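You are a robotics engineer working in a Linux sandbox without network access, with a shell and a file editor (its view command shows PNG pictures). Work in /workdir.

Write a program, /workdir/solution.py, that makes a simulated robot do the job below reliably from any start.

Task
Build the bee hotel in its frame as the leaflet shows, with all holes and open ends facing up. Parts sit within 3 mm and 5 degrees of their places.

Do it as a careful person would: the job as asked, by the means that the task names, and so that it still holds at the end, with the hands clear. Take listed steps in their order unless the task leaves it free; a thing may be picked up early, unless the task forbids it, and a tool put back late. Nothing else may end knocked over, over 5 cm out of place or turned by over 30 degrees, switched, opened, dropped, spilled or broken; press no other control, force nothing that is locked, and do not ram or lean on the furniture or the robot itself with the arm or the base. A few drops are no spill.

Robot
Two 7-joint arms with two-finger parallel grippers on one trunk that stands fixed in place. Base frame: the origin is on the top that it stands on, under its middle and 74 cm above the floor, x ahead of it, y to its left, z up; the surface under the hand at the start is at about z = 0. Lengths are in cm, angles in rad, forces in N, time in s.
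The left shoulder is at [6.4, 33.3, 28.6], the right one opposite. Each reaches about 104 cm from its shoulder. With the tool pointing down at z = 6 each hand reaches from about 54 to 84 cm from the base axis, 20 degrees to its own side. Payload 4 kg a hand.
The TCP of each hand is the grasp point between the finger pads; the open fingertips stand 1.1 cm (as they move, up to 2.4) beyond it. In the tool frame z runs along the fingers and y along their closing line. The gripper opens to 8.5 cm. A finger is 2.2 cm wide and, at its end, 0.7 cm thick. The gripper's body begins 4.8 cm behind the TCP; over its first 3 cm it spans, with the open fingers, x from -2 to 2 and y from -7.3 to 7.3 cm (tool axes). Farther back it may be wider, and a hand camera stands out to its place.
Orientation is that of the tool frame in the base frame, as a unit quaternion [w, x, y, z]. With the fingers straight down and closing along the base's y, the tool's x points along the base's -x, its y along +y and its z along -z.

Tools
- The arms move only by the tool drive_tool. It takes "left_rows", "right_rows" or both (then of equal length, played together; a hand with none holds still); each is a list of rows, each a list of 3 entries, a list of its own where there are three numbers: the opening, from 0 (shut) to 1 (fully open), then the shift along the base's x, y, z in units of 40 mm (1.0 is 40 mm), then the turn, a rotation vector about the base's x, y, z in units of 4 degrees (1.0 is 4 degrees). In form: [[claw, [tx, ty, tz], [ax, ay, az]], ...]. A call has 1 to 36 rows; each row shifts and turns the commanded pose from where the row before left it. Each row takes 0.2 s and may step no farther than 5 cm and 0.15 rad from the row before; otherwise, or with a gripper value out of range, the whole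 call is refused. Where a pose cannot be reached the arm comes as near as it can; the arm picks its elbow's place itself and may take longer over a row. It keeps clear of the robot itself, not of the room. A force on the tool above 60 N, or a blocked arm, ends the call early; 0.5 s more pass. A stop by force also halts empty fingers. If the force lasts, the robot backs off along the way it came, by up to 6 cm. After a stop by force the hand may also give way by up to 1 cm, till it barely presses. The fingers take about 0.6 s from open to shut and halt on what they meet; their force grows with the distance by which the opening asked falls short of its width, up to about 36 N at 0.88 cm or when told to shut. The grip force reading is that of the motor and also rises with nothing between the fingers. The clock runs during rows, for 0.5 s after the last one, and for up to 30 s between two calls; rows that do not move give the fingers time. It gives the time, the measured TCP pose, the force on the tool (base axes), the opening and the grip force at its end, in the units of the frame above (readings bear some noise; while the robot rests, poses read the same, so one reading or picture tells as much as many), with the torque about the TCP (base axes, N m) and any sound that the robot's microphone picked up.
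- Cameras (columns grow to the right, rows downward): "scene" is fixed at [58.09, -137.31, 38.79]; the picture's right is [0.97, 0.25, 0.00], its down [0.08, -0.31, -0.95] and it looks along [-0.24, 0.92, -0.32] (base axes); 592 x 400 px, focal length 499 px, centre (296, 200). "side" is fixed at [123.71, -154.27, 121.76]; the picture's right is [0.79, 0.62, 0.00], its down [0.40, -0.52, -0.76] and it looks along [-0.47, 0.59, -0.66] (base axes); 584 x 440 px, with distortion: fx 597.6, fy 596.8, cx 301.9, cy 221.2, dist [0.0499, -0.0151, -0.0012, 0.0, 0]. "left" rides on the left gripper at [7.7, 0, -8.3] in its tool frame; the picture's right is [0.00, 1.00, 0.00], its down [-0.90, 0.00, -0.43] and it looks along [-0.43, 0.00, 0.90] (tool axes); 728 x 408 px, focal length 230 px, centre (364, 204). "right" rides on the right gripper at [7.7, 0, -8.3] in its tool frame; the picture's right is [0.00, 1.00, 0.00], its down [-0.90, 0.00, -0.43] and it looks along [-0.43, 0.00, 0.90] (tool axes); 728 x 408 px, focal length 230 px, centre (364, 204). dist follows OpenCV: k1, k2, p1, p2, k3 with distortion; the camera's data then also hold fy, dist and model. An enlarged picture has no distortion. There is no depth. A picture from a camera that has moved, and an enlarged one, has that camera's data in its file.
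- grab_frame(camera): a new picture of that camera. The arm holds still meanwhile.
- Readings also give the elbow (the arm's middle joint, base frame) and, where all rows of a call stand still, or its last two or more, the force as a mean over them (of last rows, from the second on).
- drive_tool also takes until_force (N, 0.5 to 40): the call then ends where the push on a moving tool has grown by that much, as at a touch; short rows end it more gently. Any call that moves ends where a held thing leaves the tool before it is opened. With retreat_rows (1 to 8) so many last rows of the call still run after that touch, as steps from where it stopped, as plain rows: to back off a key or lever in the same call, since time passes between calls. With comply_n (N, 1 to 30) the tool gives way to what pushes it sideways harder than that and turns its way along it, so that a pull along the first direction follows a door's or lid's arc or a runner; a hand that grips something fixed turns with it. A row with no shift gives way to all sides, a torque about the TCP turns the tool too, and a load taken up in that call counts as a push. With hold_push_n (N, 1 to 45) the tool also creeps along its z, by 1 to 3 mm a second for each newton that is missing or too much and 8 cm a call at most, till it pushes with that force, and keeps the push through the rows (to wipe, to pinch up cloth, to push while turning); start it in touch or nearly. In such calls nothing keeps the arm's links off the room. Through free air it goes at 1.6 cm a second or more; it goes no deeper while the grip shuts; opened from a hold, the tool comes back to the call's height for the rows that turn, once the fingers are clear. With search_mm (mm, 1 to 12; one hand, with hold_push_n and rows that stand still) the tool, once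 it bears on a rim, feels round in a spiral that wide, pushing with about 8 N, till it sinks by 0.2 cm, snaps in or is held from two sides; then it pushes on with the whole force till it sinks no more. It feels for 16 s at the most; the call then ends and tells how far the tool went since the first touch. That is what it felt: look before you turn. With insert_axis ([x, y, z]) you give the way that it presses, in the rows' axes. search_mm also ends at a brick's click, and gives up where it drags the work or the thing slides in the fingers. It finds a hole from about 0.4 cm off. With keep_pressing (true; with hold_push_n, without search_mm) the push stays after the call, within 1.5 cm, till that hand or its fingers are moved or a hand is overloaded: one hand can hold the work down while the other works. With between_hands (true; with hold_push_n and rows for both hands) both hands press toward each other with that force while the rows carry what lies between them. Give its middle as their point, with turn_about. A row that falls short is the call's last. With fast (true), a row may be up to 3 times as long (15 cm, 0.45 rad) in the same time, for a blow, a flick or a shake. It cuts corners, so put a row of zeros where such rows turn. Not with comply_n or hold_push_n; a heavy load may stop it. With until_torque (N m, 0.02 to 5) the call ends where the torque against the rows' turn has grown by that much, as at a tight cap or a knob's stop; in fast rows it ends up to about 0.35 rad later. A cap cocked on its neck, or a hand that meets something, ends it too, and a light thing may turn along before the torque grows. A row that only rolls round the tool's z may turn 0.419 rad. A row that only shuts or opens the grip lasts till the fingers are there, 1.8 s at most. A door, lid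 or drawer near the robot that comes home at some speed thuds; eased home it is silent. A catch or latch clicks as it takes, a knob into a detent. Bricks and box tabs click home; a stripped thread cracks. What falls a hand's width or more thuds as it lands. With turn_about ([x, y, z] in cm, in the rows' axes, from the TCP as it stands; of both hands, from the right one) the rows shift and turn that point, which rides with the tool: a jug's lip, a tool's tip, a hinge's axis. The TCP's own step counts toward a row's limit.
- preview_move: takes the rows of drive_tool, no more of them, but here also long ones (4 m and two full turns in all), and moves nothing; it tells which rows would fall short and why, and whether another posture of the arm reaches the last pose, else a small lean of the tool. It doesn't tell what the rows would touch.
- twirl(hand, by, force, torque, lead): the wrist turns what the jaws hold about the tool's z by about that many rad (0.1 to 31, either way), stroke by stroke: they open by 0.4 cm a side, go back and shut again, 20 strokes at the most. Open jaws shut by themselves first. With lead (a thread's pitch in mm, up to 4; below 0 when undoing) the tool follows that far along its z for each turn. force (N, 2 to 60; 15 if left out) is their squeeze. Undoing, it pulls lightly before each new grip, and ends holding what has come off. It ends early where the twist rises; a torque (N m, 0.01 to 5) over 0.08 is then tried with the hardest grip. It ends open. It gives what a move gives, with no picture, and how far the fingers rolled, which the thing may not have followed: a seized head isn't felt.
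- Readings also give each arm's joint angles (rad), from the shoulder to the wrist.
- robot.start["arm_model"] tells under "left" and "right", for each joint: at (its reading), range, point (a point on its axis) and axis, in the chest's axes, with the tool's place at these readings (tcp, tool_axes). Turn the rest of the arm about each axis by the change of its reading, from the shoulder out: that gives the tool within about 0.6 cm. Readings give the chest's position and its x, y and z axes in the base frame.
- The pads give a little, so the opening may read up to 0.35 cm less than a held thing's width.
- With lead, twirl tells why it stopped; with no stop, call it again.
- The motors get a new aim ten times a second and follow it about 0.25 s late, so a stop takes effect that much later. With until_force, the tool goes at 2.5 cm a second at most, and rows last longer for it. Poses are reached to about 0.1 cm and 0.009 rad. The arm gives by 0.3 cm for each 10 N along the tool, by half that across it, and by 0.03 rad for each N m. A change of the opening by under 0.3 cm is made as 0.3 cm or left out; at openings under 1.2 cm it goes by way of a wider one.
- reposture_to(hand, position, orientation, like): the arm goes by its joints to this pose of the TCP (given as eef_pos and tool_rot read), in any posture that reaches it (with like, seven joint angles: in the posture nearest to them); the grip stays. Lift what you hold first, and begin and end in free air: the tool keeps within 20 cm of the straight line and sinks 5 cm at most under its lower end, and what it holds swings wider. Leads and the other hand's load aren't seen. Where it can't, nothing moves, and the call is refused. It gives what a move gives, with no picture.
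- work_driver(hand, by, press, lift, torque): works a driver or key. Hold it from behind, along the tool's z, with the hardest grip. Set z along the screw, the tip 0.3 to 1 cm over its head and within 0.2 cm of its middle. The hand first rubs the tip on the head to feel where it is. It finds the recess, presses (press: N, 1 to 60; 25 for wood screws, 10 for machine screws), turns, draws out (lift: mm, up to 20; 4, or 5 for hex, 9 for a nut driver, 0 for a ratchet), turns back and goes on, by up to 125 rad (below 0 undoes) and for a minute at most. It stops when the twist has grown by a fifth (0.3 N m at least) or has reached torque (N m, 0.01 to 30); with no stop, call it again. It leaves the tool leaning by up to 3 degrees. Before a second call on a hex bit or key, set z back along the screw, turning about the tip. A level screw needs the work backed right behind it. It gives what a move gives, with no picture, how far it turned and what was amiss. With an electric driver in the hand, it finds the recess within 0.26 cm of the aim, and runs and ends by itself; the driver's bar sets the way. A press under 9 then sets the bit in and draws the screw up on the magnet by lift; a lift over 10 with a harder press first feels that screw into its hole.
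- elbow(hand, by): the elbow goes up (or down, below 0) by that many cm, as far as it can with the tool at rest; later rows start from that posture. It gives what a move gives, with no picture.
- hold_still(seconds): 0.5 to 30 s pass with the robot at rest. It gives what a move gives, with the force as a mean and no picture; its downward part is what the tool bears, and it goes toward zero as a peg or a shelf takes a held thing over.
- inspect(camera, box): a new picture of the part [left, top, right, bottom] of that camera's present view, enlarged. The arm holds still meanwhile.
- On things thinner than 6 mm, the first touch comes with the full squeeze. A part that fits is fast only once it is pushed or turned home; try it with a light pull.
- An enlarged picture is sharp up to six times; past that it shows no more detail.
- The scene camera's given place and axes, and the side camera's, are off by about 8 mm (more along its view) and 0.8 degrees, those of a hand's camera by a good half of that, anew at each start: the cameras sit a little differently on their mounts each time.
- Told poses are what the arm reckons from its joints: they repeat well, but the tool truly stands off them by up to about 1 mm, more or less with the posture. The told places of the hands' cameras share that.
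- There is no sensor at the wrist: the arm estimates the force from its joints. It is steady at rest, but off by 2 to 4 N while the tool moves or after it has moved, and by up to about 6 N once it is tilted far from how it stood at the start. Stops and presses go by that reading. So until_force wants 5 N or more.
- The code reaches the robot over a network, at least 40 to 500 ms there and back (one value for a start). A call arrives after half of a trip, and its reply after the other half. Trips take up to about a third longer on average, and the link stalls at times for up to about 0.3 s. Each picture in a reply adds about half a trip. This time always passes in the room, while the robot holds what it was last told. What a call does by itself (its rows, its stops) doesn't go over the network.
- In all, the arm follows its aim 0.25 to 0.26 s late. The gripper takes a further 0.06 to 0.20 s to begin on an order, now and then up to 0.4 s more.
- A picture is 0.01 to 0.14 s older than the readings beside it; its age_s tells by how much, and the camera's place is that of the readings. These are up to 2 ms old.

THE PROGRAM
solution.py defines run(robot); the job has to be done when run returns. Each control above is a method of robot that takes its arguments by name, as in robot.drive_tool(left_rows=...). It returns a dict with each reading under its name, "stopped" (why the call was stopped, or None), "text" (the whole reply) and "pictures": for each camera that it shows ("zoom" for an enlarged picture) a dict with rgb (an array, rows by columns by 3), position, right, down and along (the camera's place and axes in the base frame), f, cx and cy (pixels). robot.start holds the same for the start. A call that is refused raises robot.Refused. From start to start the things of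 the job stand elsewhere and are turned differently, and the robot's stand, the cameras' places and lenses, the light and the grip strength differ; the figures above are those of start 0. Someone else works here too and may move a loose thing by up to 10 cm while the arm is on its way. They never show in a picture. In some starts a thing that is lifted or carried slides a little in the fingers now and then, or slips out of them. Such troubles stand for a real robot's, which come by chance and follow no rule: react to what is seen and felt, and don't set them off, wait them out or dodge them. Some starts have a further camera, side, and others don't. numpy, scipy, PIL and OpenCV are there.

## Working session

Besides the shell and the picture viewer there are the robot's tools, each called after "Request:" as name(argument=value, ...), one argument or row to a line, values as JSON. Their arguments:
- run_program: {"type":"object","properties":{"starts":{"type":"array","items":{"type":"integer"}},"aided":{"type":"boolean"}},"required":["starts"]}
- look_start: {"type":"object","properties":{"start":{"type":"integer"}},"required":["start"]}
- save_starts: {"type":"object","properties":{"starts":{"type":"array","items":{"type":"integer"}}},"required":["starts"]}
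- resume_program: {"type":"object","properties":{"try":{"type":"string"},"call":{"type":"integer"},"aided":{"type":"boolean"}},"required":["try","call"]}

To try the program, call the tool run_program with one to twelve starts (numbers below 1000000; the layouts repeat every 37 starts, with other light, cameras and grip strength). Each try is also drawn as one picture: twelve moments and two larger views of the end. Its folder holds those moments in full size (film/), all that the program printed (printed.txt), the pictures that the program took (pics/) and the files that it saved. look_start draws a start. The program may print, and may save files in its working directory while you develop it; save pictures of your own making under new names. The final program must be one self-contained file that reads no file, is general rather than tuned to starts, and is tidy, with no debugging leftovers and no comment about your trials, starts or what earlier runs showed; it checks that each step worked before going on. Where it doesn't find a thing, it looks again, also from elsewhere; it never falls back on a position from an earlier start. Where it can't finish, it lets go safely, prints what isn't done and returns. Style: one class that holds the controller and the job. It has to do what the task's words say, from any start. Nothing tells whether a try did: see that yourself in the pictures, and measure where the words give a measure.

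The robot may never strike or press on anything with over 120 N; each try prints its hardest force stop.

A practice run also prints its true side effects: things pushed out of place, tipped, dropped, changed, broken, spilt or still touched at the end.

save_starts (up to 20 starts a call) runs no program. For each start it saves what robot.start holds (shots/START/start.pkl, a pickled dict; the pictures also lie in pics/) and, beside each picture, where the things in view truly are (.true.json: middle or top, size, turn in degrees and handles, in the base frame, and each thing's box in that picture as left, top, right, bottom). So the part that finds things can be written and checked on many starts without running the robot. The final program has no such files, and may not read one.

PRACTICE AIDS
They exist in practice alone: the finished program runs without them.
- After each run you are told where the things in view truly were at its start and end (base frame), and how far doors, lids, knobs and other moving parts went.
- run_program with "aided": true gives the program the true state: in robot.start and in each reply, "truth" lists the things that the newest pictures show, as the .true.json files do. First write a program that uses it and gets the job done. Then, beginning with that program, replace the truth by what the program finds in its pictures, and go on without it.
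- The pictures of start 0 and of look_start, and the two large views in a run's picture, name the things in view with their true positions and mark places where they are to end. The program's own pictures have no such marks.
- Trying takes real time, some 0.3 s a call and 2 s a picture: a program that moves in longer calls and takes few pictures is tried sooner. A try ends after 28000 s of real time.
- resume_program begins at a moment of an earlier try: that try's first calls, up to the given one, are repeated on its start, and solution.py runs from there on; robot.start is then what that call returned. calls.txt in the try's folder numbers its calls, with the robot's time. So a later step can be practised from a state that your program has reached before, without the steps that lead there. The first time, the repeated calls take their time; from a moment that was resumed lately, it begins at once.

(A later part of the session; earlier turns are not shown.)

```bash
cd /workdir; sed -n 520,906p src/e_robot.py
```

```text
        on_end, ways = pose(turn=(0, np.copysign(90, grip[0, 2]), 0)) @ pose(-shape.middle), []
        for y, yaw in product((0, -3.5, 3.5), (-90, 90)):
            spot = self.frame.pose @ PROP @ level(-shape.width / 2, y, shape.length / 2, yaw) @ on_end
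            cost = self.awkwardness(spot @ grip, shape.height + 1.5, [COLUMN, *self.hotel()])
            ways.append((cost if tilt(spot @ grip @ TOOL_DOWN) < 72 else np.inf, spot))
        return min(ways, key=lambda way: (way[0], tilt(way[1] @ grip @ TOOL_DOWN)))

    def any_grip(self, part):
        """(cost, grip) of the best grip on a part that lies in any way."""
        others, best = [COLUMN, MAST_ZONE, *without(self.things(), part)], (np.inf, None)
        grips = [(cost + self.whim(), grip) for cost, grip in grips_from_all_sides(part)]
        for cost, grip in sorted(grips, key=itemgetter(0)):
            if cost > best[0]:
                break
            tool, gap = part.pose @ grip, gap_for(part.shape, grip) + 1.2
            room = 0.0 if strain(tool) else min(clearance(nudged(tool, way_out(tool, d)), gap, others) for d in (0, 2))
            if room > 0.08:
                cost += 0.15 / room + 4 * (clearance(tool, gap, self.fixtures) < 0.08)
                cost += self.prop(part.shape, grip)[0] if edgewise(grip) else 0.0
                best = min(best, (cost, grip), key=itemgetter(0))
        return best

    def choose(self, step, parts):
        """The part to take for the step, the grip, and whether the part can go to its place in that grip."""
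        upright = [part for part in parts if tilt(part.pose) < FALLEN_TILT]
        fallen = [part for part in parts if tilt(part.pose) >= FALLEN_TILT]
        for group, direct in ((fallen, False), (upright, True), (upright, False)):
            choices = [(*(self.top_grip(step, part) if direct else self.any_grip(part)), part) for part in group]
            cost, grip, part = min(choices, default=(np.inf, None, None), key=lambda choice: choice[0] + 0.05
                                   * np.linalg.norm((choice[2].pose - self.place_of(step))[:2, 3]))
            if cost < np.inf:
                self.note("pick" if direct else "! rescue", step.shape.name, cost, part.pose[:3, 3], to_polar(part.pose @ grip))
                return part, grip, direct
        raise RuntimeError(f"the {step.shape.name} " + ("can't be gripped as it lies" if parts else "was not found"))

    def gauge(self, block):
        """Measures from straight above which side of a nearly square block is the longer; tells whether it is there."""
        radius, bearing = to_polar(block.pose)[:2]
        tools = [from_polar([radius + 1.0, bearing, 18.0 + block.pose[2, 3], yaw, 0, 0])
                 @ pose(-self.camera_in_tool[:3, 3] * (1, 1, 0)) for yaw in (40, 280, 240, 180)[3 * (radius > 35):]]
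        view, = self.look_from([max(tools, key=lambda tool: min(15, np.linalg.norm(tool[:2, 3] - MAST[:2])))])
        if not self.confirm(view, block):
            return False
        view = self.look_closely(view, corners_of(block))
        seen = thing(block.shape, block.pose)
        fit([view], [(seen, [0.1, 0.1, 0.2, 0, 0, 1])], [], (0.12, 0.08))
        front, left, back, right = (
            outline_along(view, seen.pose @ level(z=block.shape.height - 0.1, yaw=yaw), block.shape.width / 2)
            for yaw in range(0, 360, 90))
        self.note("  gauge", np.array([front + back, left + right]) * 10, (inverse(seen.pose) @ view.pose)[:3, 3], support([view], seen, []))
        if front + back > left + right:
            block.pose = block.pose @ level(yaw=90)
        return True

    def take(self, part, grip):
        """Closes the fingers on a loose part; tells whether they hold it."""
        gap = gap_for(part.shape, grip)
        self.gap = min(FULL_GAP, gap + 4.0)
        above = self.raised(part.pose @ grip, max(TRAVEL_HEIGHT, corners_of(part)[:, 2].max() + 2))
        if not self.travel(leaned_into_reach(above)):
            return False
        view = self.look()
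        self.review(view)
        if self.missed or not self.confirm(view, part):
            return False
        if self.upside_down(view, part):
            self.note("! upside down")
            part.pose = twins(part.shape, part.pose)[1]
            return False
        goal = part.pose @ grip
        self.gap = gap + 1.2
        entry = nudged(goal, way_out(goal, self.raised(goal, corners_of(part)[:, 2].max() + 0.8)[2, 3] - goal[2, 3]))
        self.move(entry, until_force=15)
        self.move(goal, stride=0.6, until_force=12)
        if self.confirm(self.look(), part) and np.linalg.norm(difference(self.measured(), part.pose @ grip)[0]) < 0.4:
            self.set_gap(0.0)
            self.note("    gap", self.reply["right_finger_gap"])
            if abs(self.reply["right_finger_gap"] - gap) < 0.3:
                shift, turn = difference(inverse(grip), inverse(self.measured()) @ part.pose)
                self.held, self.in_hand = part, nudged(inverse(grip), shift * (1, 0, 1), turn * (0, 1, 0))
                self.loose = without(self.loose, part)
                self.note("  gripped")
                return True
            self.set_gap(gap + 1.2)
            self.forget(part)
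        self.note("! take failed", difference(self.measured(), part.pose @ grip)[0])
        self.move(entry, stride=1.5)
        return False

    # ------------------------------------------------------------ carrying

    def track_held(self, views):
        """Follows the held part as it slides or turns between the pads; gives the share of its edges that agree."""
        part, tool, things = self.held, views[0].tool, self.things() + self.fixtures
        kept, slid = (thing(part.shape, tool @ self.in_hand, pivot=inverse(self.in_hand)) for _ in range(2))
        scan(views, slid, things, tool, [span(1.8, 0.15), 0, span(1.8, 0.15), 0, span(21, 1.5), 0])
        for guess in (kept, slid):
            fit(views, [(guess, [0.2, 0.1, 0.2, 0.5, 1.5, 0.5])], things, (0.3, 0.2, 0.12, 0.08))
            shares, counts = np.transpose([support([view], guess, things) for view in views])
            guess.merit = np.average(shares, weights=np.minimum(counts, 30) + 1e-6)
        best = slid if kept.merit < 0.85 and slid.merit > kept.merit + 0.07 else kept
        part.pose, self.in_hand = best.pose, inverse(tool) @ best.pose
        self.note("    in hand", np.r_[difference(self.gripped, self.in_hand)], *[support([view], part, things) for view in views], "SLID" * (best is slid))
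        return best.merit

    def check_grip(self, view):
        """Measures how the part sits in the fingers, from the hand camera's view and from across the bench."""
        self.held.pose = view.tool @ self.in_hand
        if self.track_held([view, *self.look_across()]) < 0.6:
            self.track_held([view])

    def heights(self, margin, but=None):
        """The height map of all that is known, with a berth for missed parts and for the leaflet behind the gable."""
        unsure = [obstacle([disc(13, 0, CANE_HEIGHT)], level(*part.pose[:2, 3])) for part in self.missed]
        unsure.append(obstacle(LEAFLET_ZONE, self.frame.pose))
        return height_map(self.things() + without(self.fixtures, but) + unsure, margin)

    def way_to(self, goal):
        """Resting poses of the held part that lead to above the goal; a board first follows its slot."""
        shape, grip, start = self.held.shape, inverse(self.in_hand), self.aim @ self.in_hand
        way = []
        for holder in self.fixtures[1:] * bool(shape.seat):
            if inside(holder.shape.solids, start[None, :3, 3] + 0.4 * UP)[0]:
                way = along_slot(shape, grip, start, goal, holder, self.heights(1.0, but=holder))
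        return way + low_way(shape, grip, [start, *way][-1], goal, self.heights(1.0), self.hazard)

    def legs_to(self, goal, gap):
        """Tool poses that take the held part to above the goal without short dips; a leg ends after each climb."""
        grip, last, way = inverse(self.in_hand), self.aim @ self.in_hand, self.way_to(goal)
        levels = grey_closing([last[2, 3]] + [where[2, 3] + gap for where in way], size=9, mode="nearest")[1:]
        legs = [[]]
        for where, height in zip(way, levels):
            where = nudged(where, UP * (height - where[2, 3]))
            climb = where[2, 3] - last[2, 3]
            if abs(climb) > 0.3:
                legs[-1].append(nudged(last, UP * climb) if climb > 0 else nudged(where, -UP * climb))
            if climb > 1.5:
                legs.append([])
            legs[-1].append(where)
            last = where
        return [[leaned_into_reach(where @ grip) for where in leg] for leg in legs]

    def carry(self, goal):
        """Carries the held part to above the goal, low so that it can't fall far; tells whether it got there."""
        gap, corners = CARRY_GAP, self.held.shape.solids[0].corners
        for _ in range(8):
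            planned, legs = self.in_hand, self.legs_to(goal, gap)
            self.note("  way", [(len(leg), round(float((leg[-1] @ planned)[2, 3]), 1)) for leg in legs].__repr__())
            for leg in legs:
                arrived = self.move(*leg, stride=1.5, rest=0, until_force=15)
                if arrived and leg is legs[-1]:
                    return True
                if not arrived:
                    self.note("! carry stopped", self.reply["stopped"], self.aim[:3, 3], np.array(self.reply["right_force"]))
                    gap += 1.0
                view = self.look()
                self.check_grip(view)
                self.review(view)
                if not arrived or np.abs(apply(self.in_hand, corners) - apply(planned, corners)).max() > 0.5:
                    break
        return False

    def release(self, play):
        """Opens the fingers by that much and rises clear of the part."""
        part, self.held = self.held, None
        part.pose, part.cover = self.measured() @ self.in_hand, -1.0
        self.set_gap(gap_for(part.shape, inverse(self.in_hand)) + play)
        clear = max(TRAVEL_HEIGHT, corners_of(part)[:, 2].max() + 2 * play)
        self.move(leaned_into_reach(self.raised(self.aim, clear)), stride=1.0)
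        return part

    def lift(self):
        self.move(leaned_into_reach(self.raised(self.aim)), stride=1.0, until_force=20)
        self.check_grip(self.look())

    def turn_upright(self, step):
        """Turns a board that was taken as it lay upright over its place; tells whether this grip will do there."""
        self.lift()
        cost, turn = self.placings(step, inverse(self.in_hand))
        above = self.raised(self.place_of(step) @ step.approach @ level(yaw=turn) @ inverse(self.in_hand))
        return cost < np.inf and self.cross(leaned_into_reach(above), stride=1.5)

    def set_down(self):
        """Sets the held part down on a free spot, upright if the grip allows it."""
        self.lift()
        distance = np.hypot(MAP_X - self.aim[0, 3], MAP_Y - self.aim[1, 3])
        tolls = 2 * self.hazard + 30 * np.maximum(self.hazard - 2, 0) + 0.03 * distance
        for _ in range(4):
            tolls += self.random.uniform(0, 0.5, tolls.shape)
            shape, grip = self.held.shape, inverse(self.in_hand)
            spot = self.prop(shape, grip)[1] if edgewise(grip) else free_spot(shape, grip, self.heights(2.0), tolls)
            self.note("! set down", spot[:3, 3], spot[:3, 2], to_polar(spot @ inverse(self.in_hand)))
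            if self.cross(leaned_into_reach(self.raised(spot @ grip)), stride=1.5):
                break
            tolls += 20 * (np.hypot(MAP_X - spot[0, 3], MAP_Y - spot[1, 3]) < 7)
        self.check_grip(self.look())
        if self.move(nudged(spot, UP * 1.2) @ inverse(self.in_hand), stride=1.0, until_force=12):
            self.check_grip(self.look())
            self.move(nudged(spot, UP * 0.4) @ inverse(self.in_hand), stride=0.5, until_force=12)
        self.lower(1.0, 0.12, 8)
        self.note("! down", np.r_[difference(spot, self.measured() @ self.in_hand)])
        part = self.release(1.5)
        part.pose = nudged(spot, (part.pose - spot)[:3, 3] * (1, 1, 0))
        self.loose.append(part)

    # ------------------------------------------------------------ placing

    def track_frame(self, view):
        """Follows the frame, with all that is built into it, as it shifts between its cleats."""
        before = self.frame.pose
        self.frame.pose = level(*before[:2, 3], 0, heading(before[:, 0]))
        fit([view], [(self.frame, [0.2, 0.2, 0.05, 0.1, 0.1, 0.5])], self.scenery(), (0.35, 0.2, 0.12, 0.08))
        for part in self.built:
            part.pose = self.frame.pose @ inverse(before) @ part.pose
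        self.note("    frame", self.frame.pose[:3, 3], heading(self.frame.pose[:, 0]), support([view], self.frame, self.scenery()))

    def sight(self, step):
        """Looks at the held part and at the frame; gives the part's place, which for a cane goes by the plate."""
        view = self.look()
        self.held.pose = view.tool @ self.in_hand
        self.track_frame(view)
        self.check_grip(view)
        if step.shape.cane:
            plate = next(part for part in self.built if part.shape is CANE_PLATE)
            fit([view], [(plate, [0.1, 0.1, 0.03, 0.1, 0.1, 0.5])], self.scenery(), (0.2, 0.12, 0.08))
            return plate.pose @ level(-PLATE_X, 0, -LEDGE_TOP) @ step.place
        return self.place_of(step)

    def align(self, goal):
        """Corrects the aim till the readings put the held part's foot at the goal; tells whether the way was free."""
        shape = self.held.shape
        foot = foot_of(shape)
        for attempt in range(10):
            now = self.measured() @ self.in_hand
            miss = apply(inverse(goal) @ now, foot) - foot
            if np.max(np.abs(miss) / (*shape.slack, 0.3)) < 0.45 + 0.05 * attempt:
                break
            shift, turn = difference(now, goal)
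            gain = 1.0 if np.linalg.norm(shift) > 0.15 else 0.7
            correction = nudged(now, gain * shift, gain * turn) @ inverse(now)
            if not self.move(correction @ self.aim, stride=1.0, until_force=20):
                self.note("! align blocked")
                return False
        self.note("    aligned", attempt, np.r_[difference(np.eye(4), inverse(goal) @ self.measured() @ self.in_hand)])
        return True

    def height_over(self, place):
        return (self.measured() @ self.in_hand)[2, 3] - place[2, 3]

    def hover(self, step, place, turn):
        """Brings the held part to just above its place, from the side if it must; tells whether it got there."""
        lowest, beside = step.entry + 0.4 - place[2, 3], place @ step.approach
        way = [(beside, max(self.height_over(place), lowest)), (beside, lowest), (place, lowest)]
        tools = [nudged(where, UP * height) @ turn @ inverse(self.in_hand) for where, height in way]
        self.move(*map(leaned_into_reach, tools), stride=1.0, until_force=10)
        self.note("! hover stopped", difference(self.aim, tools[-1])[0]) if self.reply["stopped"] else 0
        return np.linalg.norm(difference(self.aim, tools[-1])[0]) < 0.6

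    def sway_down(self, sway):
        """Feels for a tight opening just below by swaying while it sinks."""
        foot, turn = self.aim @ self.in_hand, np.degrees(0.8 * sway / max(self.held.shape.length, 6.0))
        swings = np.sin(2 * np.pi * np.arange(1, 37)[:, None] / (9, 7.2, 12)) * (sway, sway, turn)
        self.drive([nudged(foot @ level(x, y, 0, yaw), -UP * sunk) @ inverse(self.in_hand)
                    for (x, y, yaw), sunk in zip(swings, np.linspace(0.2, 0.65, len(swings)))], until_force=12)

    def insert(self, step, turn, sway):
        """Brings the held part from just above its place down to its seat; tells whether it got there.
        A cane, once it is in its hole, draws the loose plate back to the middle."""
        depth = step.entry - step.place[2, 3]
        goal = self.sight(step) @ turn
        if not self.align(nudged(goal, UP * (depth + 0.3))):
            return False
        if sway:
            self.sway_down(sway)
        left = self.lower(self.height_over(goal) - depth + 0.9, 0.15, 8)
        self.note("  entry", left, np.r_[difference(np.eye(4), inverse(goal) @ self.measured() @ self.in_hand)] - [0, 0, depth, 0, 0, 0])
        goal = self.sight(step) @ turn
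        self.note("  entered", np.r_[difference(np.eye(4), inverse(goal) @ self.measured() @ self.in_hand)] - [0, 0, depth, 0, 0, 0])
        foot = apply(inverse(goal) @ self.held.pose, foot_of(step.shape))
        if foot[:, 2].max() > depth - 0.35 or tilt(self.held.pose) > 3:
            return False
        if step.shape.cane:
            self.move(nudged(self.aim, (self.place_of(step) - goal)[:3, 3] * (1, 1, 0)), rest=0)
        left = self.lower(self.height_over(goal) - max(0.3, step.shape.sink), 0.45, 15)
        if left < 0.3 and not step.shape.sink:
            self.move(nudged(self.aim, -UP * 0.7), stride=0.12, rest=0, until_force=8)
        self.note("  seated", left, np.r_[difference(np.eye(4), inverse(goal) @ self.measured() @ self.in_hand)])
        return self.height_over(goal) < 0.3 + step.shape.sink

    def place(self, step):
        """Brings the held part to its seat; tells whether it got there."""
        turn = level(yaw=self.placings(step, inverse(self.in_hand))[1])
        if not self.carry(self.place_of(step) @ step.approach @ turn):
            return False
        for sway in SWAYS:
            place = self.sight(step)
            tool = nudged(place, UP * step.shape.sink) @ turn @ inverse(self.in_hand)
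            if clearance(tool, step.shape.width, self.hotel()) < -0.15:
                self.note("! no room")
                return False
            if self.hover(step, place, turn) and self.insert(step, turn, sway):
                return True
            self.move(self.raised(nudged(self.aim, UP), step.entry + 0.5), stride=0.5)
        return False

    def check_seat(self, step, part):
        """Looks at a part just released: it counts as built in if it is seen at its place, else as missed."""
        view, seen = self.look(), thing(part.shape, self.place_of(step))
        self.built.append(seen)
        self.track_frame(view)
        if not part.shape.symmetry:
            scan([view], seen, self.scenery(), seen.pose, [0, 0, 0, span(2.4, 0.4), span(2.4, 0.4), 0])
        spread = [0.2, 0.2, 0.1, 0.5, 0.5, 1.0 * bool(part.shape.symmetry)]
        fit([view], [(seen, spread)], self.scenery(), (0.3, 0.2, 0.12, 0.08))
        self.note("  check", np.r_[difference(np.eye(4), inverse(self.place_of(step)) @ seen.pose)], support([view], seen, self.scenery()))
        seated = support([view], seen, self.scenery())[0] >= 0.6 and sits_at(seen, self.place_of(step))
        if not seated or self.upside_down(view, seen):
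            self.missed.append(self.built.pop())
        self.review(view)

    # ------------------------------------------------------------ building

    def attempt(self, step):
        """One attempt at a step; it may only get as far as finding the part or standing it up."""
        self.search([step.shape])
        parts = [part for part in self.loose if part.shape is step.shape]
        for part in parts:
            if sits_at(part, self.place_of(step)):
                self.note("! found in place")
                self.loose = without(self.loose, part)
                self.built.append(part)
                return
        part, grip, direct = self.choose(step, parts)
        if direct and step.shape is DRILLED_BLOCK:
            if not self.gauge(part):
                return
            part, grip, direct = self.choose(step, [part])
        if self.take(part, grip):
            if (direct or step.shape.seat and self.turn_upright(step)) and self.place(step):
                self.check_seat(step, self.release(0.5))
            else:
                self.set_down()

    def carry_out(self, step):
        done, self.empty_spots = len(self.built), []
        for self.attempts in range(14):
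            try:
                self.attempt(step)
            except InterruptedError as loss:
                self.note("LOST", self.aim[:3, 3])
                print(f"{loss}; looking for it")
                self.rise()
            if len(self.built) > done:
                return
        raise RuntimeError(f"the {step.shape.name} could not be set in its place")

    def check_hotel(self):
        """Looks at the hotel from all sides; gives the steps whose parts aren't seen in their places."""
        self.gap = FULL_GAP
        views = self.circle(self.frame.pose @ FRAME_MIDDLE)
        hotel = [(item, standing(item.shape)) for item in (self.frame, *self.built)]
        fit(views, hotel, self.scenery(), (0.2, 0.12, 0.08))
        self.note("final", *[(support(views, part, self.scenery())[0], 100 * np.linalg.norm((part.pose - self.place_of(step))[:3, 3])) for step, part in zip(self.steps, self.built)])
        return [step for step, part in zip(self.steps, self.built)
                if support(views, part, self.scenery())[0] < 0.4 or not sits_at(part, self.place_of(step))]

    def withdraw(self):
        """Puts down whatever is still held and lifts the hand clear."""
        with suppress(InterruptedError, self.robot.Refused):
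            if self.held:
                self.set_down()
        self.move(leaned_into_reach(self.raised(self.aim, 25.0)), stride=2.0)

    def build(self):
        try:
            self.park_left_arm()
            self.survey()
            for step in self.steps:
                self.note("== step", len(self.built), "t", self.reply["t"])
                self.carry_out(step)
            undone = self.check_hotel()
        except (RuntimeError, self.robot.Refused) as trouble:
            print(f"Stopping: {trouble}")
            self.note("FAILED", repr(trouble))
            undone = self.steps[len(self.built):]
        self.withdraw()
        print("Not done: " + ", ".join(step.shape.name for step in undone) if undone else "The bee hotel is built.")
```

```bash
cd /workdir; cat src/b_models.py; cat src/z_dev.py
```

```text
# ---------------------------------------------------------------- the kit
# A part's origin is the middle of its foot; z is up and the fingers close along y.
# The frame's origin is under the middle of its bottom wall's outer face; x points away
# from the gable.

FLOOR, WALL_TOP, LEDGE_TOP, RAIL_TOP, RING_TOP = 1.21, 7.2, 5.6, 4.16, 2.77
PLATE_X, RING_X, APEX_X, ROOF_PITCH = -11.037, -19.168, -26.065, 35.0
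PLATE_THICKNESS, CANE_HEIGHT = 1.0, 8.92
IN_RACK = {"seat": 0.6, "holder": 2.6}
THICK_HOLES = [(-1.856, -2.81), (1.856, 2.81), (-1.856, 6.323), (1.856, -6.323)]
THIN_HOLES = [(x, -y) for x, y in THICK_HOLES]
BORES = list(product((-1.404, 0, 1.404), repeat=2))
SLOTS = (-1.005, 1.005)


def roof_axes(side):
    """Axes at the gable's tip with x along one roof; y points inward for side -1."""
    return level(APEX_X, yaw=side * (90 - ROOF_PITCH))


def frame_shape():
    solids = [solid(rectangle(-0.88, 0, -9.624, 9.624), 0, WALL_TOP),
              solid(rectangle(-1.184, -0.88, -2.485, 2.485), FLOOR, WALL_TOP),
              solid([(-26.059, 0), (-24.732, 1.9), (-23.331, 0.954), (-23.331, -0.954),
                     (-24.732, -1.9)], FLOOR, 10.01)]
    for side in (-1, 1):
        walls = [(-16.856, -0.88, 8.89, 9.624, 0, WALL_TOP),
                 (-6.163, -0.88, 8.437, 8.89, FLOOR, WALL_TOP),
                 (-14.803, -7.275, 8.437, 8.89, FLOOR, WALL_TOP),
                 (-16.856, -15.906, 8.437, 8.89, FLOOR, WALL_TOP),
                 (-1.184, -0.88, 3.401, 8.437, FLOOR, WALL_TOP),
                 (-14.338, -7.725, 7.945, 8.437, FLOOR, LEDGE_TOP)]
        solids += [solid(rectangle(x0, x1, side * y0, side * y1), z0, z1)
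                   for x0, x1, y0, y1, z0, z1 in walls]
        rails = [(2.434, 15.003, 0, 0.591, 0), (15.003, 15.54, 0, 1.693, 0),
                 (6.723, 11.221, 1.702, 2.293, FLOOR)]
        for u0, u1, v0, v1, bottom in rails:
            outline = np.c_[rectangle(u0, u1, -side * v0, -side * v1), np.zeros(4)]
            solids.append(solid(apply(roof_axes(side), outline)[:, :2], bottom, RAIL_TOP))
    edges = np.vstack([outer_edges(solids, foot=False), rim(RING_X, 0, RING_TOP, 3.139),
                       rim(RING_X, 0, RING_TOP, 2.773, hole=True)])
    skin = [(x, y, WALL_TOP) for x in range(-16, 0) for y in (-9.25, 9.25)]
    return SimpleNamespace(name="frame", solids=solids, edges=edges, skin=skin, symmetry=360)


def part_shape(name, solids, edges, length, width, height, **traits):
    """Of the traits, tint is the colour, depth how far down the fingers grip, sink how far the part
    slides home by itself where the fingers can't follow it, symmetry the least turn that leaves it as it was,
    seat the height at which it stands ready, holder the height of the rack or stand round it, slack its play
    along x and y in its place, and holes the spots where its top is open."""
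    low, high = solids[0].corners.min(axis=0), solids[0].corners.max(axis=0)
    core = product(*(np.linspace(a + 0.6, b - 0.6, 1 + int((b - a) / 1.6)) if b - a > 2.5 else [(a + b) / 2]
                     for a, b in zip(low, high)))
    skin = [(x * length, 0, z * height) for x in (-0.3, -0.1, 0.1, 0.3) for z in (0.45, 0.6, 0.75)]
    traits = {"skin": skin, "top": height, "depth": 3.0, "sink": 0.0, "symmetry": 180, "seat": 0.0,
              "holder": 0.0, "slack": (0.1, 0.1), "grip_step": 180, "holes": [], "cane": False, **traits}
    return SimpleNamespace(name=name, solids=solids, edges=np.vstack(edges), core=np.array(list(core)),
                           middle=UP * traits["top"] / 2, length=length, width=width, height=height, **traits)


def box_part(name, length, width, height, marks=(), **traits):
    body = solid(rectangle(-length / 2, length / 2, -width / 2, width / 2), 0, height)
    return part_shape(name, [body], [solid_edges(body, 0.1), *marks], length, width, height, **traits)


def round_part(name, radius, height, marks, **traits):
    edges = [flanks(radius, height), rim(0, 0, 0, radius, face=-UP), *marks]
    return part_shape(name, [disc(radius, 0, height)], edges, 2 * radius, 2 * radius, height,
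                      symmetry=0, grip_step=15, holes=[(0, 0)], **traits)


def slot(x0, x1, y0, y1, z):
    """Rim of a rectangular opening in a top face."""
    corners = np.c_[rectangle(x0, x1, y0, y1), np.full(4, z)]
    return np.vstack([straight_edge(a, b, unit(np.cross(UP, b - a)), UP)
                      for a, b in zip(corners, np.roll(corners, -1, axis=0))])


def grooved_shelf(**traits):
    """Its grooves lie on its -y side."""
    solids = [solid(rectangle(x0, x1, y0, y1), 0, 6.0) for x0, x1, y0, y1 in (
        (-8.7, 8.7, -0.15, 0.5), (-8.7, -3.387, -0.5, -0.15), (-2.475, 2.475, -0.5, -0.15), (3.387, 8.7, -0.5, -0.15))]
    return part_shape("grooved shelf", solids, [outer_edges(solids, rounding=0.05)], 17.4, 1.0, 6.0,
                      symmetry=360, **traits)


def cane_plate(**traits):
    """Its length and width are those of its handle."""
    holes = [rim(x, y, PLATE_THICKNESS, radius, hole=True)
             for places, radius in ((THICK_HOLES, 1.262), (THIN_HOLES, 0.911)) for x, y in places]
    solids = [solid(rectangle(-3.695, 3.695, -8.32, 8.32), 0, PLATE_THICKNESS),
              solid(rectangle(-2.945, 2.945, -0.57, 0.57), PLATE_THICKNESS, 3.37)]
    edges = [solid_edges(solids[0]), solid_edges(solids[1], 0.1, foot=False), *holes]
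    skin = [(x, y, PLATE_THICKNESS) for x in (-3.4, 0, 3.4) for y in range(-7, 8, 2)]
    return part_shape("cane plate", solids, edges, 5.89, 1.14, 3.37, skin=skin, top=PLATE_THICKNESS, **traits)


def cane(name, radius, **traits):
    marks = [rim(0, 0, CANE_HEIGHT, radius - 0.07), rim(0, 0, CANE_HEIGHT, radius - 0.33, hole=True)]
    return round_part(name, radius, CANE_HEIGHT, marks, depth=2.6, cane=True, **traits)


FRAME = frame_shape()
CLEATS = [solid(rectangle(*box), 0, 1.2) for box in (
    (0, 1.7, -5.6, 5.6), (-27.8, -26, -3, 3), (-14, -3, -11.4, -9.6), (-14, -3, 9.6, 11.4))]
FLOOR_AND_RING = [solid([(-0.5, -9.2), (-0.5, 9.2), (-19.0, 9.2), (-25.5, 0), (-19.0, -9.2)], 0, FLOOR),
                  solid([(RING_X, 0) + 3.139 * direction(a)[:2] for a in range(0, 360, 30)], 0, RING_TOP)]
LEAFLET_ZONE = [solid(rectangle(-60, -30.0 - height, -48, 3), 0, height) for height in (2, 4, 6, 8)]
GROOVED_SHELF = grooved_shelf(slack=(0.12, 0.06), tint=(-0.34, 0.1), **IN_RACK)
PLAIN_SHELF = box_part("plain shelf", 17.4, 1.0, 6.0, tint=(0.18, -0.37), depth=2.2, slack=(0.16, 0.06), **IN_RACK)
DIVIDER = box_part("divider", 5.4, 0.8, 6.0, tint=(0.26, -1.08), slack=(0.12, 0.06), **IN_RACK)
DRILLED_BLOCK = box_part("drilled block", 4.81, 4.86, 7.4, [rim(x, y, 7.4, 0.38, hole=True) for x, y in BORES],
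                         tint=(0.28, -0.47), depth=2.5, sink=1.2, grip_step=90, holes=BORES)
LACEWING_BLOCK = box_part("lacewing block", 4.85, 4.8, 7.4, [slot(x - 0.343, x + 0.343, -1.7, 1.7, 7.4) for x in SLOTS],
                          tint=(0.88, -0.22), depth=2.5, sink=1.2, grip_step=90,
                          holes=list(product(SLOTS, (-1, 0, 1))))
CANE_PLATE = cane_plate(tint=(0.22, -0.17), depth=2.0)
THICK_CANE = cane("thick cane", 1.19, tint=(0.25, -0.8), slack=(0.06, 0.06))
THIN_CANE = cane("thin cane", 0.84, tint=(-0.04, -0.78), slack=(0.06, 0.06), holder=2.55)
LOG = round_part("log", 2.687, 7.855, tint=(0.13, -0.28), depth=1.8, marks=[
    rim(0, 0, 7.8, 2.7), rim(0, 0, 7.855, 0.332, hole=True)])
ROOF = box_part("roof board", 12.5, 1.0, 8.8, tint=(-0.29, -0.25), slack=(0.1, 0.06), **IN_RACK)
KIT = (GROOVED_SHELF, PLAIN_SHELF, DIVIDER, DRILLED_BLOCK, LACEWING_BLOCK, CANE_PLATE, THICK_CANE, THIN_CANE, LOG, ROOF)


def leaflet():
    """The steps in order: part, place in the frame, height at which it enters, and offset from which it comes in."""
    steps = [(GROOVED_SHELF, level(-6.719, 0, FLOOR, 90), WALL_TOP),
             (PLAIN_SHELF, level(-15.355, 0, FLOOR, 90), WALL_TOP)]
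    steps += [(DIVIDER, level(-3.70, y, FLOOR), WALL_TOP) for y in (-2.943, 2.943)]
    steps += [(DRILLED_BLOCK, level(-3.70, y, FLOOR), WALL_TOP) for y in (-5.89, 5.89)]
    steps += [(LACEWING_BLOCK, level(-3.70, 0, FLOOR, 90), WALL_TOP),
              (CANE_PLATE, level(PLATE_X, 0, LEDGE_TOP), WALL_TOP)]
    steps += [(shape, level(PLATE_X + x, y, FLOOR, 90), LEDGE_TOP + PLATE_THICKNESS)
              for shape, holes in ((THICK_CANE, THICK_HOLES), (THIN_CANE, THIN_HOLES)) for x, y in holes]
    steps += [(LOG, level(RING_X, 0, FLOOR), RING_TOP)]
    steps = [(*step, np.eye(4)) for step in steps]
    steps += [(ROOF, roof_axes(side) @ level(8.662, -side * 1.147, FLOOR), RAIL_TOP, level(1.8, side * 1.6))
              for side in (-1, 1)]
    return [SimpleNamespace(shape=shape, place=place, entry=entry, approach=approach)
            for shape, place, entry, approach in steps]


# ---------------------------------------------------------------- the robot

SHOULDER = np.array([6.0, -33.0, 28.57])
MAST = np.array([-4.0, 0.0, 0.0])
UPPER_ARM, FOREARM, WRIST_BEHIND_TCP = 42.08, 31.44, 30.95
WRIST_REACH = (25.5, 71.8)
WRIST_BEND = 114.0
FULL_GAP = 8.5
TOOL_DOWN = pose(turn=(0, 180, 0))


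def fingertip(gap):
    """How far the fingertips stand beyond the TCP."""
    return np.sqrt(5.715 ** 2 - (3.68 - (FULL_GAP - gap) / 2) ** 2) - 3.272


def gripper_solids(gap):
    """The fingers, their links and the palm, in tool axes."""
    tip, pad = fingertip(gap), gap / 2
    solids = [solid(rectangle(-2.0, 2.0, -7.3, 7.3), -12, -4.8)]
    for side in (-1, 1):
        solids.append(solid(rectangle(-1.25, 1.25, side * (pad - 0.08), side * (pad + 1.4)), tip - 4, tip + 0.1))
        solids.append(solid(rectangle(-2.2, 2.2, side * (pad - 0.08), side * (pad + 4.5)), tip - 6.5, tip - 3.0))
    return solids


@lru_cache(maxsize=256)
def gripper_points(gap):
    """Points on the outside of the gripper and its camera, in tool axes."""
    tip, pad = fingertip(gap), gap / 2
    sections = np.array([  # half thickness, inner and outer half width, place along the tool
        (1.1, pad, pad + 0.65, tip), (1.1, pad, pad + 1.3, tip - 0.5), (1.1, pad, pad + 1.3, tip - 2.0),
        (2.0, pad, pad + 1.3, tip - 3.8), (2.0, pad, pad + 3.2, tip - 4.4), (2.0, 0, max(6.2, pad + 3.1), tip - 7.0),
        (3.8, 0, 3.8, -8.0), (4.5, 0, 4.5, -14.0), (4.5, 0, 4.5, -20.0)])
    points = [(x, y, z) for x in (6.2, 7.8, 9.5) for y in (-1.3, 0, 1.3) for z in (-7.3, -9.0, -11.0)]
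    for first, second in zip(sections, sections[1:]):
        for x, inner, outer, z in np.linspace(first, second, 1 + int(abs(first[3] - second[3]) / 1.3), endpoint=False):
            outline = [(share * x, outer) for share in (-0.5, 0, 0.5)]
            outline += product((-x, x), np.linspace(inner, outer, 2 + int((outer - inner) / 1.4)))
            points += [(a, side * b, z) for a, b in outline for side in (-1, 1)]
    return np.array(points)


def clearance(tool, gap, things):
    """Least distance of the gripper from the bench and the things."""
    points = apply(tool, gripper_points(gap))
    least = points[:, 2].min()
    for other in things:
        if np.linalg.norm(other.pose[:2, 3] - tool[:2, 3]) < 32:
            local = apply(inverse(other.pose), points)
            least = min(least, *((local @ s.normals.T - s.offsets).max(axis=1).min() for s in other.shape.solids))
    return least


def grip_pose(shape, lean):
    """Tool pose in a part's axes; the tool leans about the closing line, toward its camera's side if above 0."""
    corner = 1.1 * abs(np.sin(np.radians(lean)))
    tips = pose((0, 0, shape.height - shape.depth + corner), (0, -lean, 0)) @ TOOL_DOWN
    return pose((0.5 * shape.depth * np.tan(np.radians(lean)), 0, 0)) @ tips @ pose((0, 0, -fingertip(shape.width)))


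def gap_for(shape, grip):
    """A part's size along the closing line of a tool pose given in its axes."""
    return (shape.length, shape.width, shape.height)[np.abs(grip[:3, 1]).argmax()]


def edgewise(grip):
    """Whether the fingers close on a part's top and foot."""
    return abs(grip[2, 1]) > 0.7


def way_out(tool, height):
    """The steepest shift that keeps between the fingers whatever is there, and rises by that height."""
    steepest = UP - tool[2, 1] * tool[:3, 1]
    return steepest * height / steepest[2]


def downward(x, y, z, yaw):
    """Tool pose with the fingers straight down and the camera looking along the yaw."""
    return level(x, y, z, yaw) @ TOOL_DOWN


def to_polar(tool):
    """Tool pose as radius, bearing and height about the arm's column, own yaw and lean."""
    offset = tool[:3, 3] - SHOULDER
    bearing = heading(offset)
    turned = level(yaw=-bearing) @ tool @ TOOL_DOWN
    lean = unit(np.cross(UP, turned[:3, 2])) * tilt(turned)
    yaw = heading((pose(turn=-lean) @ turned)[:3, 0]) % 360
    return np.array([np.hypot(*offset[:2]), bearing, tool[2, 3], yaw, *lean[:2]])


def from_polar(polar):
    radius, bearing, height, yaw, *lean = polar
    return level(*SHOULDER[:2], 0, bearing) @ pose((radius, 0, height), (*lean, 0)) @ downward(0, 0, 0, yaw)


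def wrist_of(tool):
    return tool[:3, 3] - WRIST_BEHIND_TCP * tool[:3, 2]


def wrist_bend(tool, shifts=0.0):
    """The angle between the forearm, with the elbow up, and the fingers of the shifted tool."""
    wrist = wrist_of(tool) + shifts - SHOULDER
    reach = np.linalg.norm(wrist, axis=-1)
    cosine = (reach ** 2 + FOREARM ** 2 - UPPER_ARM ** 2) / (2 * reach * FOREARM)
    slope = np.arcsin(wrist[..., 2] / reach) - np.arccos(np.clip(cosine, -1, 1))
    along = np.cos(slope) * dot(unit(wrist * (1, 1, 0)), tool[:3, 2]) + np.sin(slope) * tool[2, 2]
    return np.degrees(np.arccos(np.clip(along, -1, 1)))


def strain(tool, shifts=0.0):
    """By how much the shifted tool pose is beyond the arm's ease: in reach, in roll, in bend, in a backward lean,
    near the robot's mast, and with a low wrist out at the side, where things beside the work area may stand."""
    tcp, wrist = (point + shifts - SHOULDER for point in (tool[:3, 3], wrist_of(tool)))
    bearing, wrist_bearing = (np.degrees(np.arctan2(point[..., 1], point[..., 0])) for point in (tcp, wrist))
    tcp_off, wrist_off = (np.linalg.norm((point + SHOULDER - MAST)[..., :2], axis=-1) for point in (tcp, wrist))
    own_yaw = (to_polar(tool)[[1, 3]].sum() - bearing) % 360
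    reach, backward = np.linalg.norm(wrist, axis=-1), -dot(unit(wrist * (1, 1, 0)), tool[:3, 2])
    excesses = [WRIST_REACH[0] - reach, reach - WRIST_REACH[1], np.abs(own_yaw - 180) - 155,
                wrist_bend(tool, shifts) + 5 - WRIST_BEND, 50 * (backward - 0.74),
                10 - tcp_off, 10 - wrist_off, np.minimum(np.abs(wrist_bearing) - 60, 2 - wrist[..., 2])]
    return np.maximum(excesses, 0).sum(axis=0)


def wrist_in_reach(tool):
    reach = np.linalg.norm(wrist_of(tool) - SHOULDER)
    return WRIST_REACH[0] <= reach <= WRIST_REACH[1] and wrist_bend(tool) <= WRIST_BEND


def leaned_into_reach(tool):
    """The pose, leaning inward or outward just enough for the arm to reach it."""
    bearing, far = heading(tool[:3, 3] - SHOULDER), np.linalg.norm(wrist_of(tool) - SHOULDER) > 45
    axis = direction(bearing + (-90 if far else 90))
    for angle in np.arange(0, 45, 0.5):
        leaned = nudged(tool, turn=angle * axis)
        if wrist_in_reach(leaned):
            return leaned
    return tool


def away_from_column(tool):
    """Poses that lead from one near or beside the arm's column round to its front, where the hand can turn."""
    radius, bearing, height, yaw, *lean = to_polar(tool)
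    front = np.clip(bearing, -55, 65)
    way = [[radius, front, height, yaw, *lean], [22.0, front, height, yaw, 0, 0]]
    return [leaned_into_reach(from_polar(polar)) for polar in way if radius < 22 or bearing > 85]


import pickle, time
np.set_printoptions(precision=3, suppress=True, linewidth=200)
class Dev(BeeHotel):
    def __init__(self, robot):
        self.log = []; self.trace = []; self.notes = open('notes.txt', 'w'); self.tag = 'survey'
        super().__init__(robot)
    def view_of(self, picture, camera):
        v = super().view_of(picture, camera)
        if not hasattr(self, 'steps'): return v
        ok, jpg = cv2.imencode('.png', picture['rgb'])
        self.log.append(dict(tag=self.tag, pic={k: w for k, w in picture.items() if k != 'rgb'}, png=jpg, gap=self.reply['right_finger_gap'], mount=self.mounts[camera].copy(), camera=camera, tool=self.measured(), cit=self.camera_in_tool,
                             frame=None if self.frame is None else self.frame.pose.copy(), loose=[(t.shape.name, t.pose.copy()) for t in self.loose], built=[(t.shape.name, t.pose.copy()) for t in self.built], held=self.held and (self.held.shape.name, self.in_hand.copy())))
        return v
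    def drive(self, path, **options):
        try: ok = super().drive(path, **options)
        except InterruptedError:
            self.note('  lost in path of', len(path), 'foot', self.missed[-1].pose[:3, 3]); raise
        r = self.reply
        s, t = difference(path[-1], self.measured())
        self.trace.append((self.tag, len(path), options, r['t'], r['right_eef_pos'], s, t, r['right_force'], r['right_finger_gap'], r['right_joint angles'], r['stopped']))
        if r['stopped'] and not options: self.note('STOP', r['stopped'])
        return ok
    def save(self):
        pickle.dump(self.log, open('log.pkl', 'wb')); pickle.dump(self.trace, open('trace.pkl', 'wb')); self.notes.close()
    def note(self, *a):
        if a[0] == '== step': a = (a[0], getattr(self, 'count', a[1] - 1) + 1, *a[2:]); self.tag = 'step%d' % a[1]
        if a[0] == '  gripped': self.gripped = self.in_hand; return
        print(*[('(%.2f,%d)' % x if isinstance(x, tuple) and len(x) == 2 else '%.2f' % x if isinstance(x, float) else x.round(2) if isinstance(x, np.ndarray) else x) for x in a], '#%d' % (len(self.log) - 1), file=self.notes)
def run(robot):
    h = Dev(robot)
    try: h.build()
    finally: h.save()
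```

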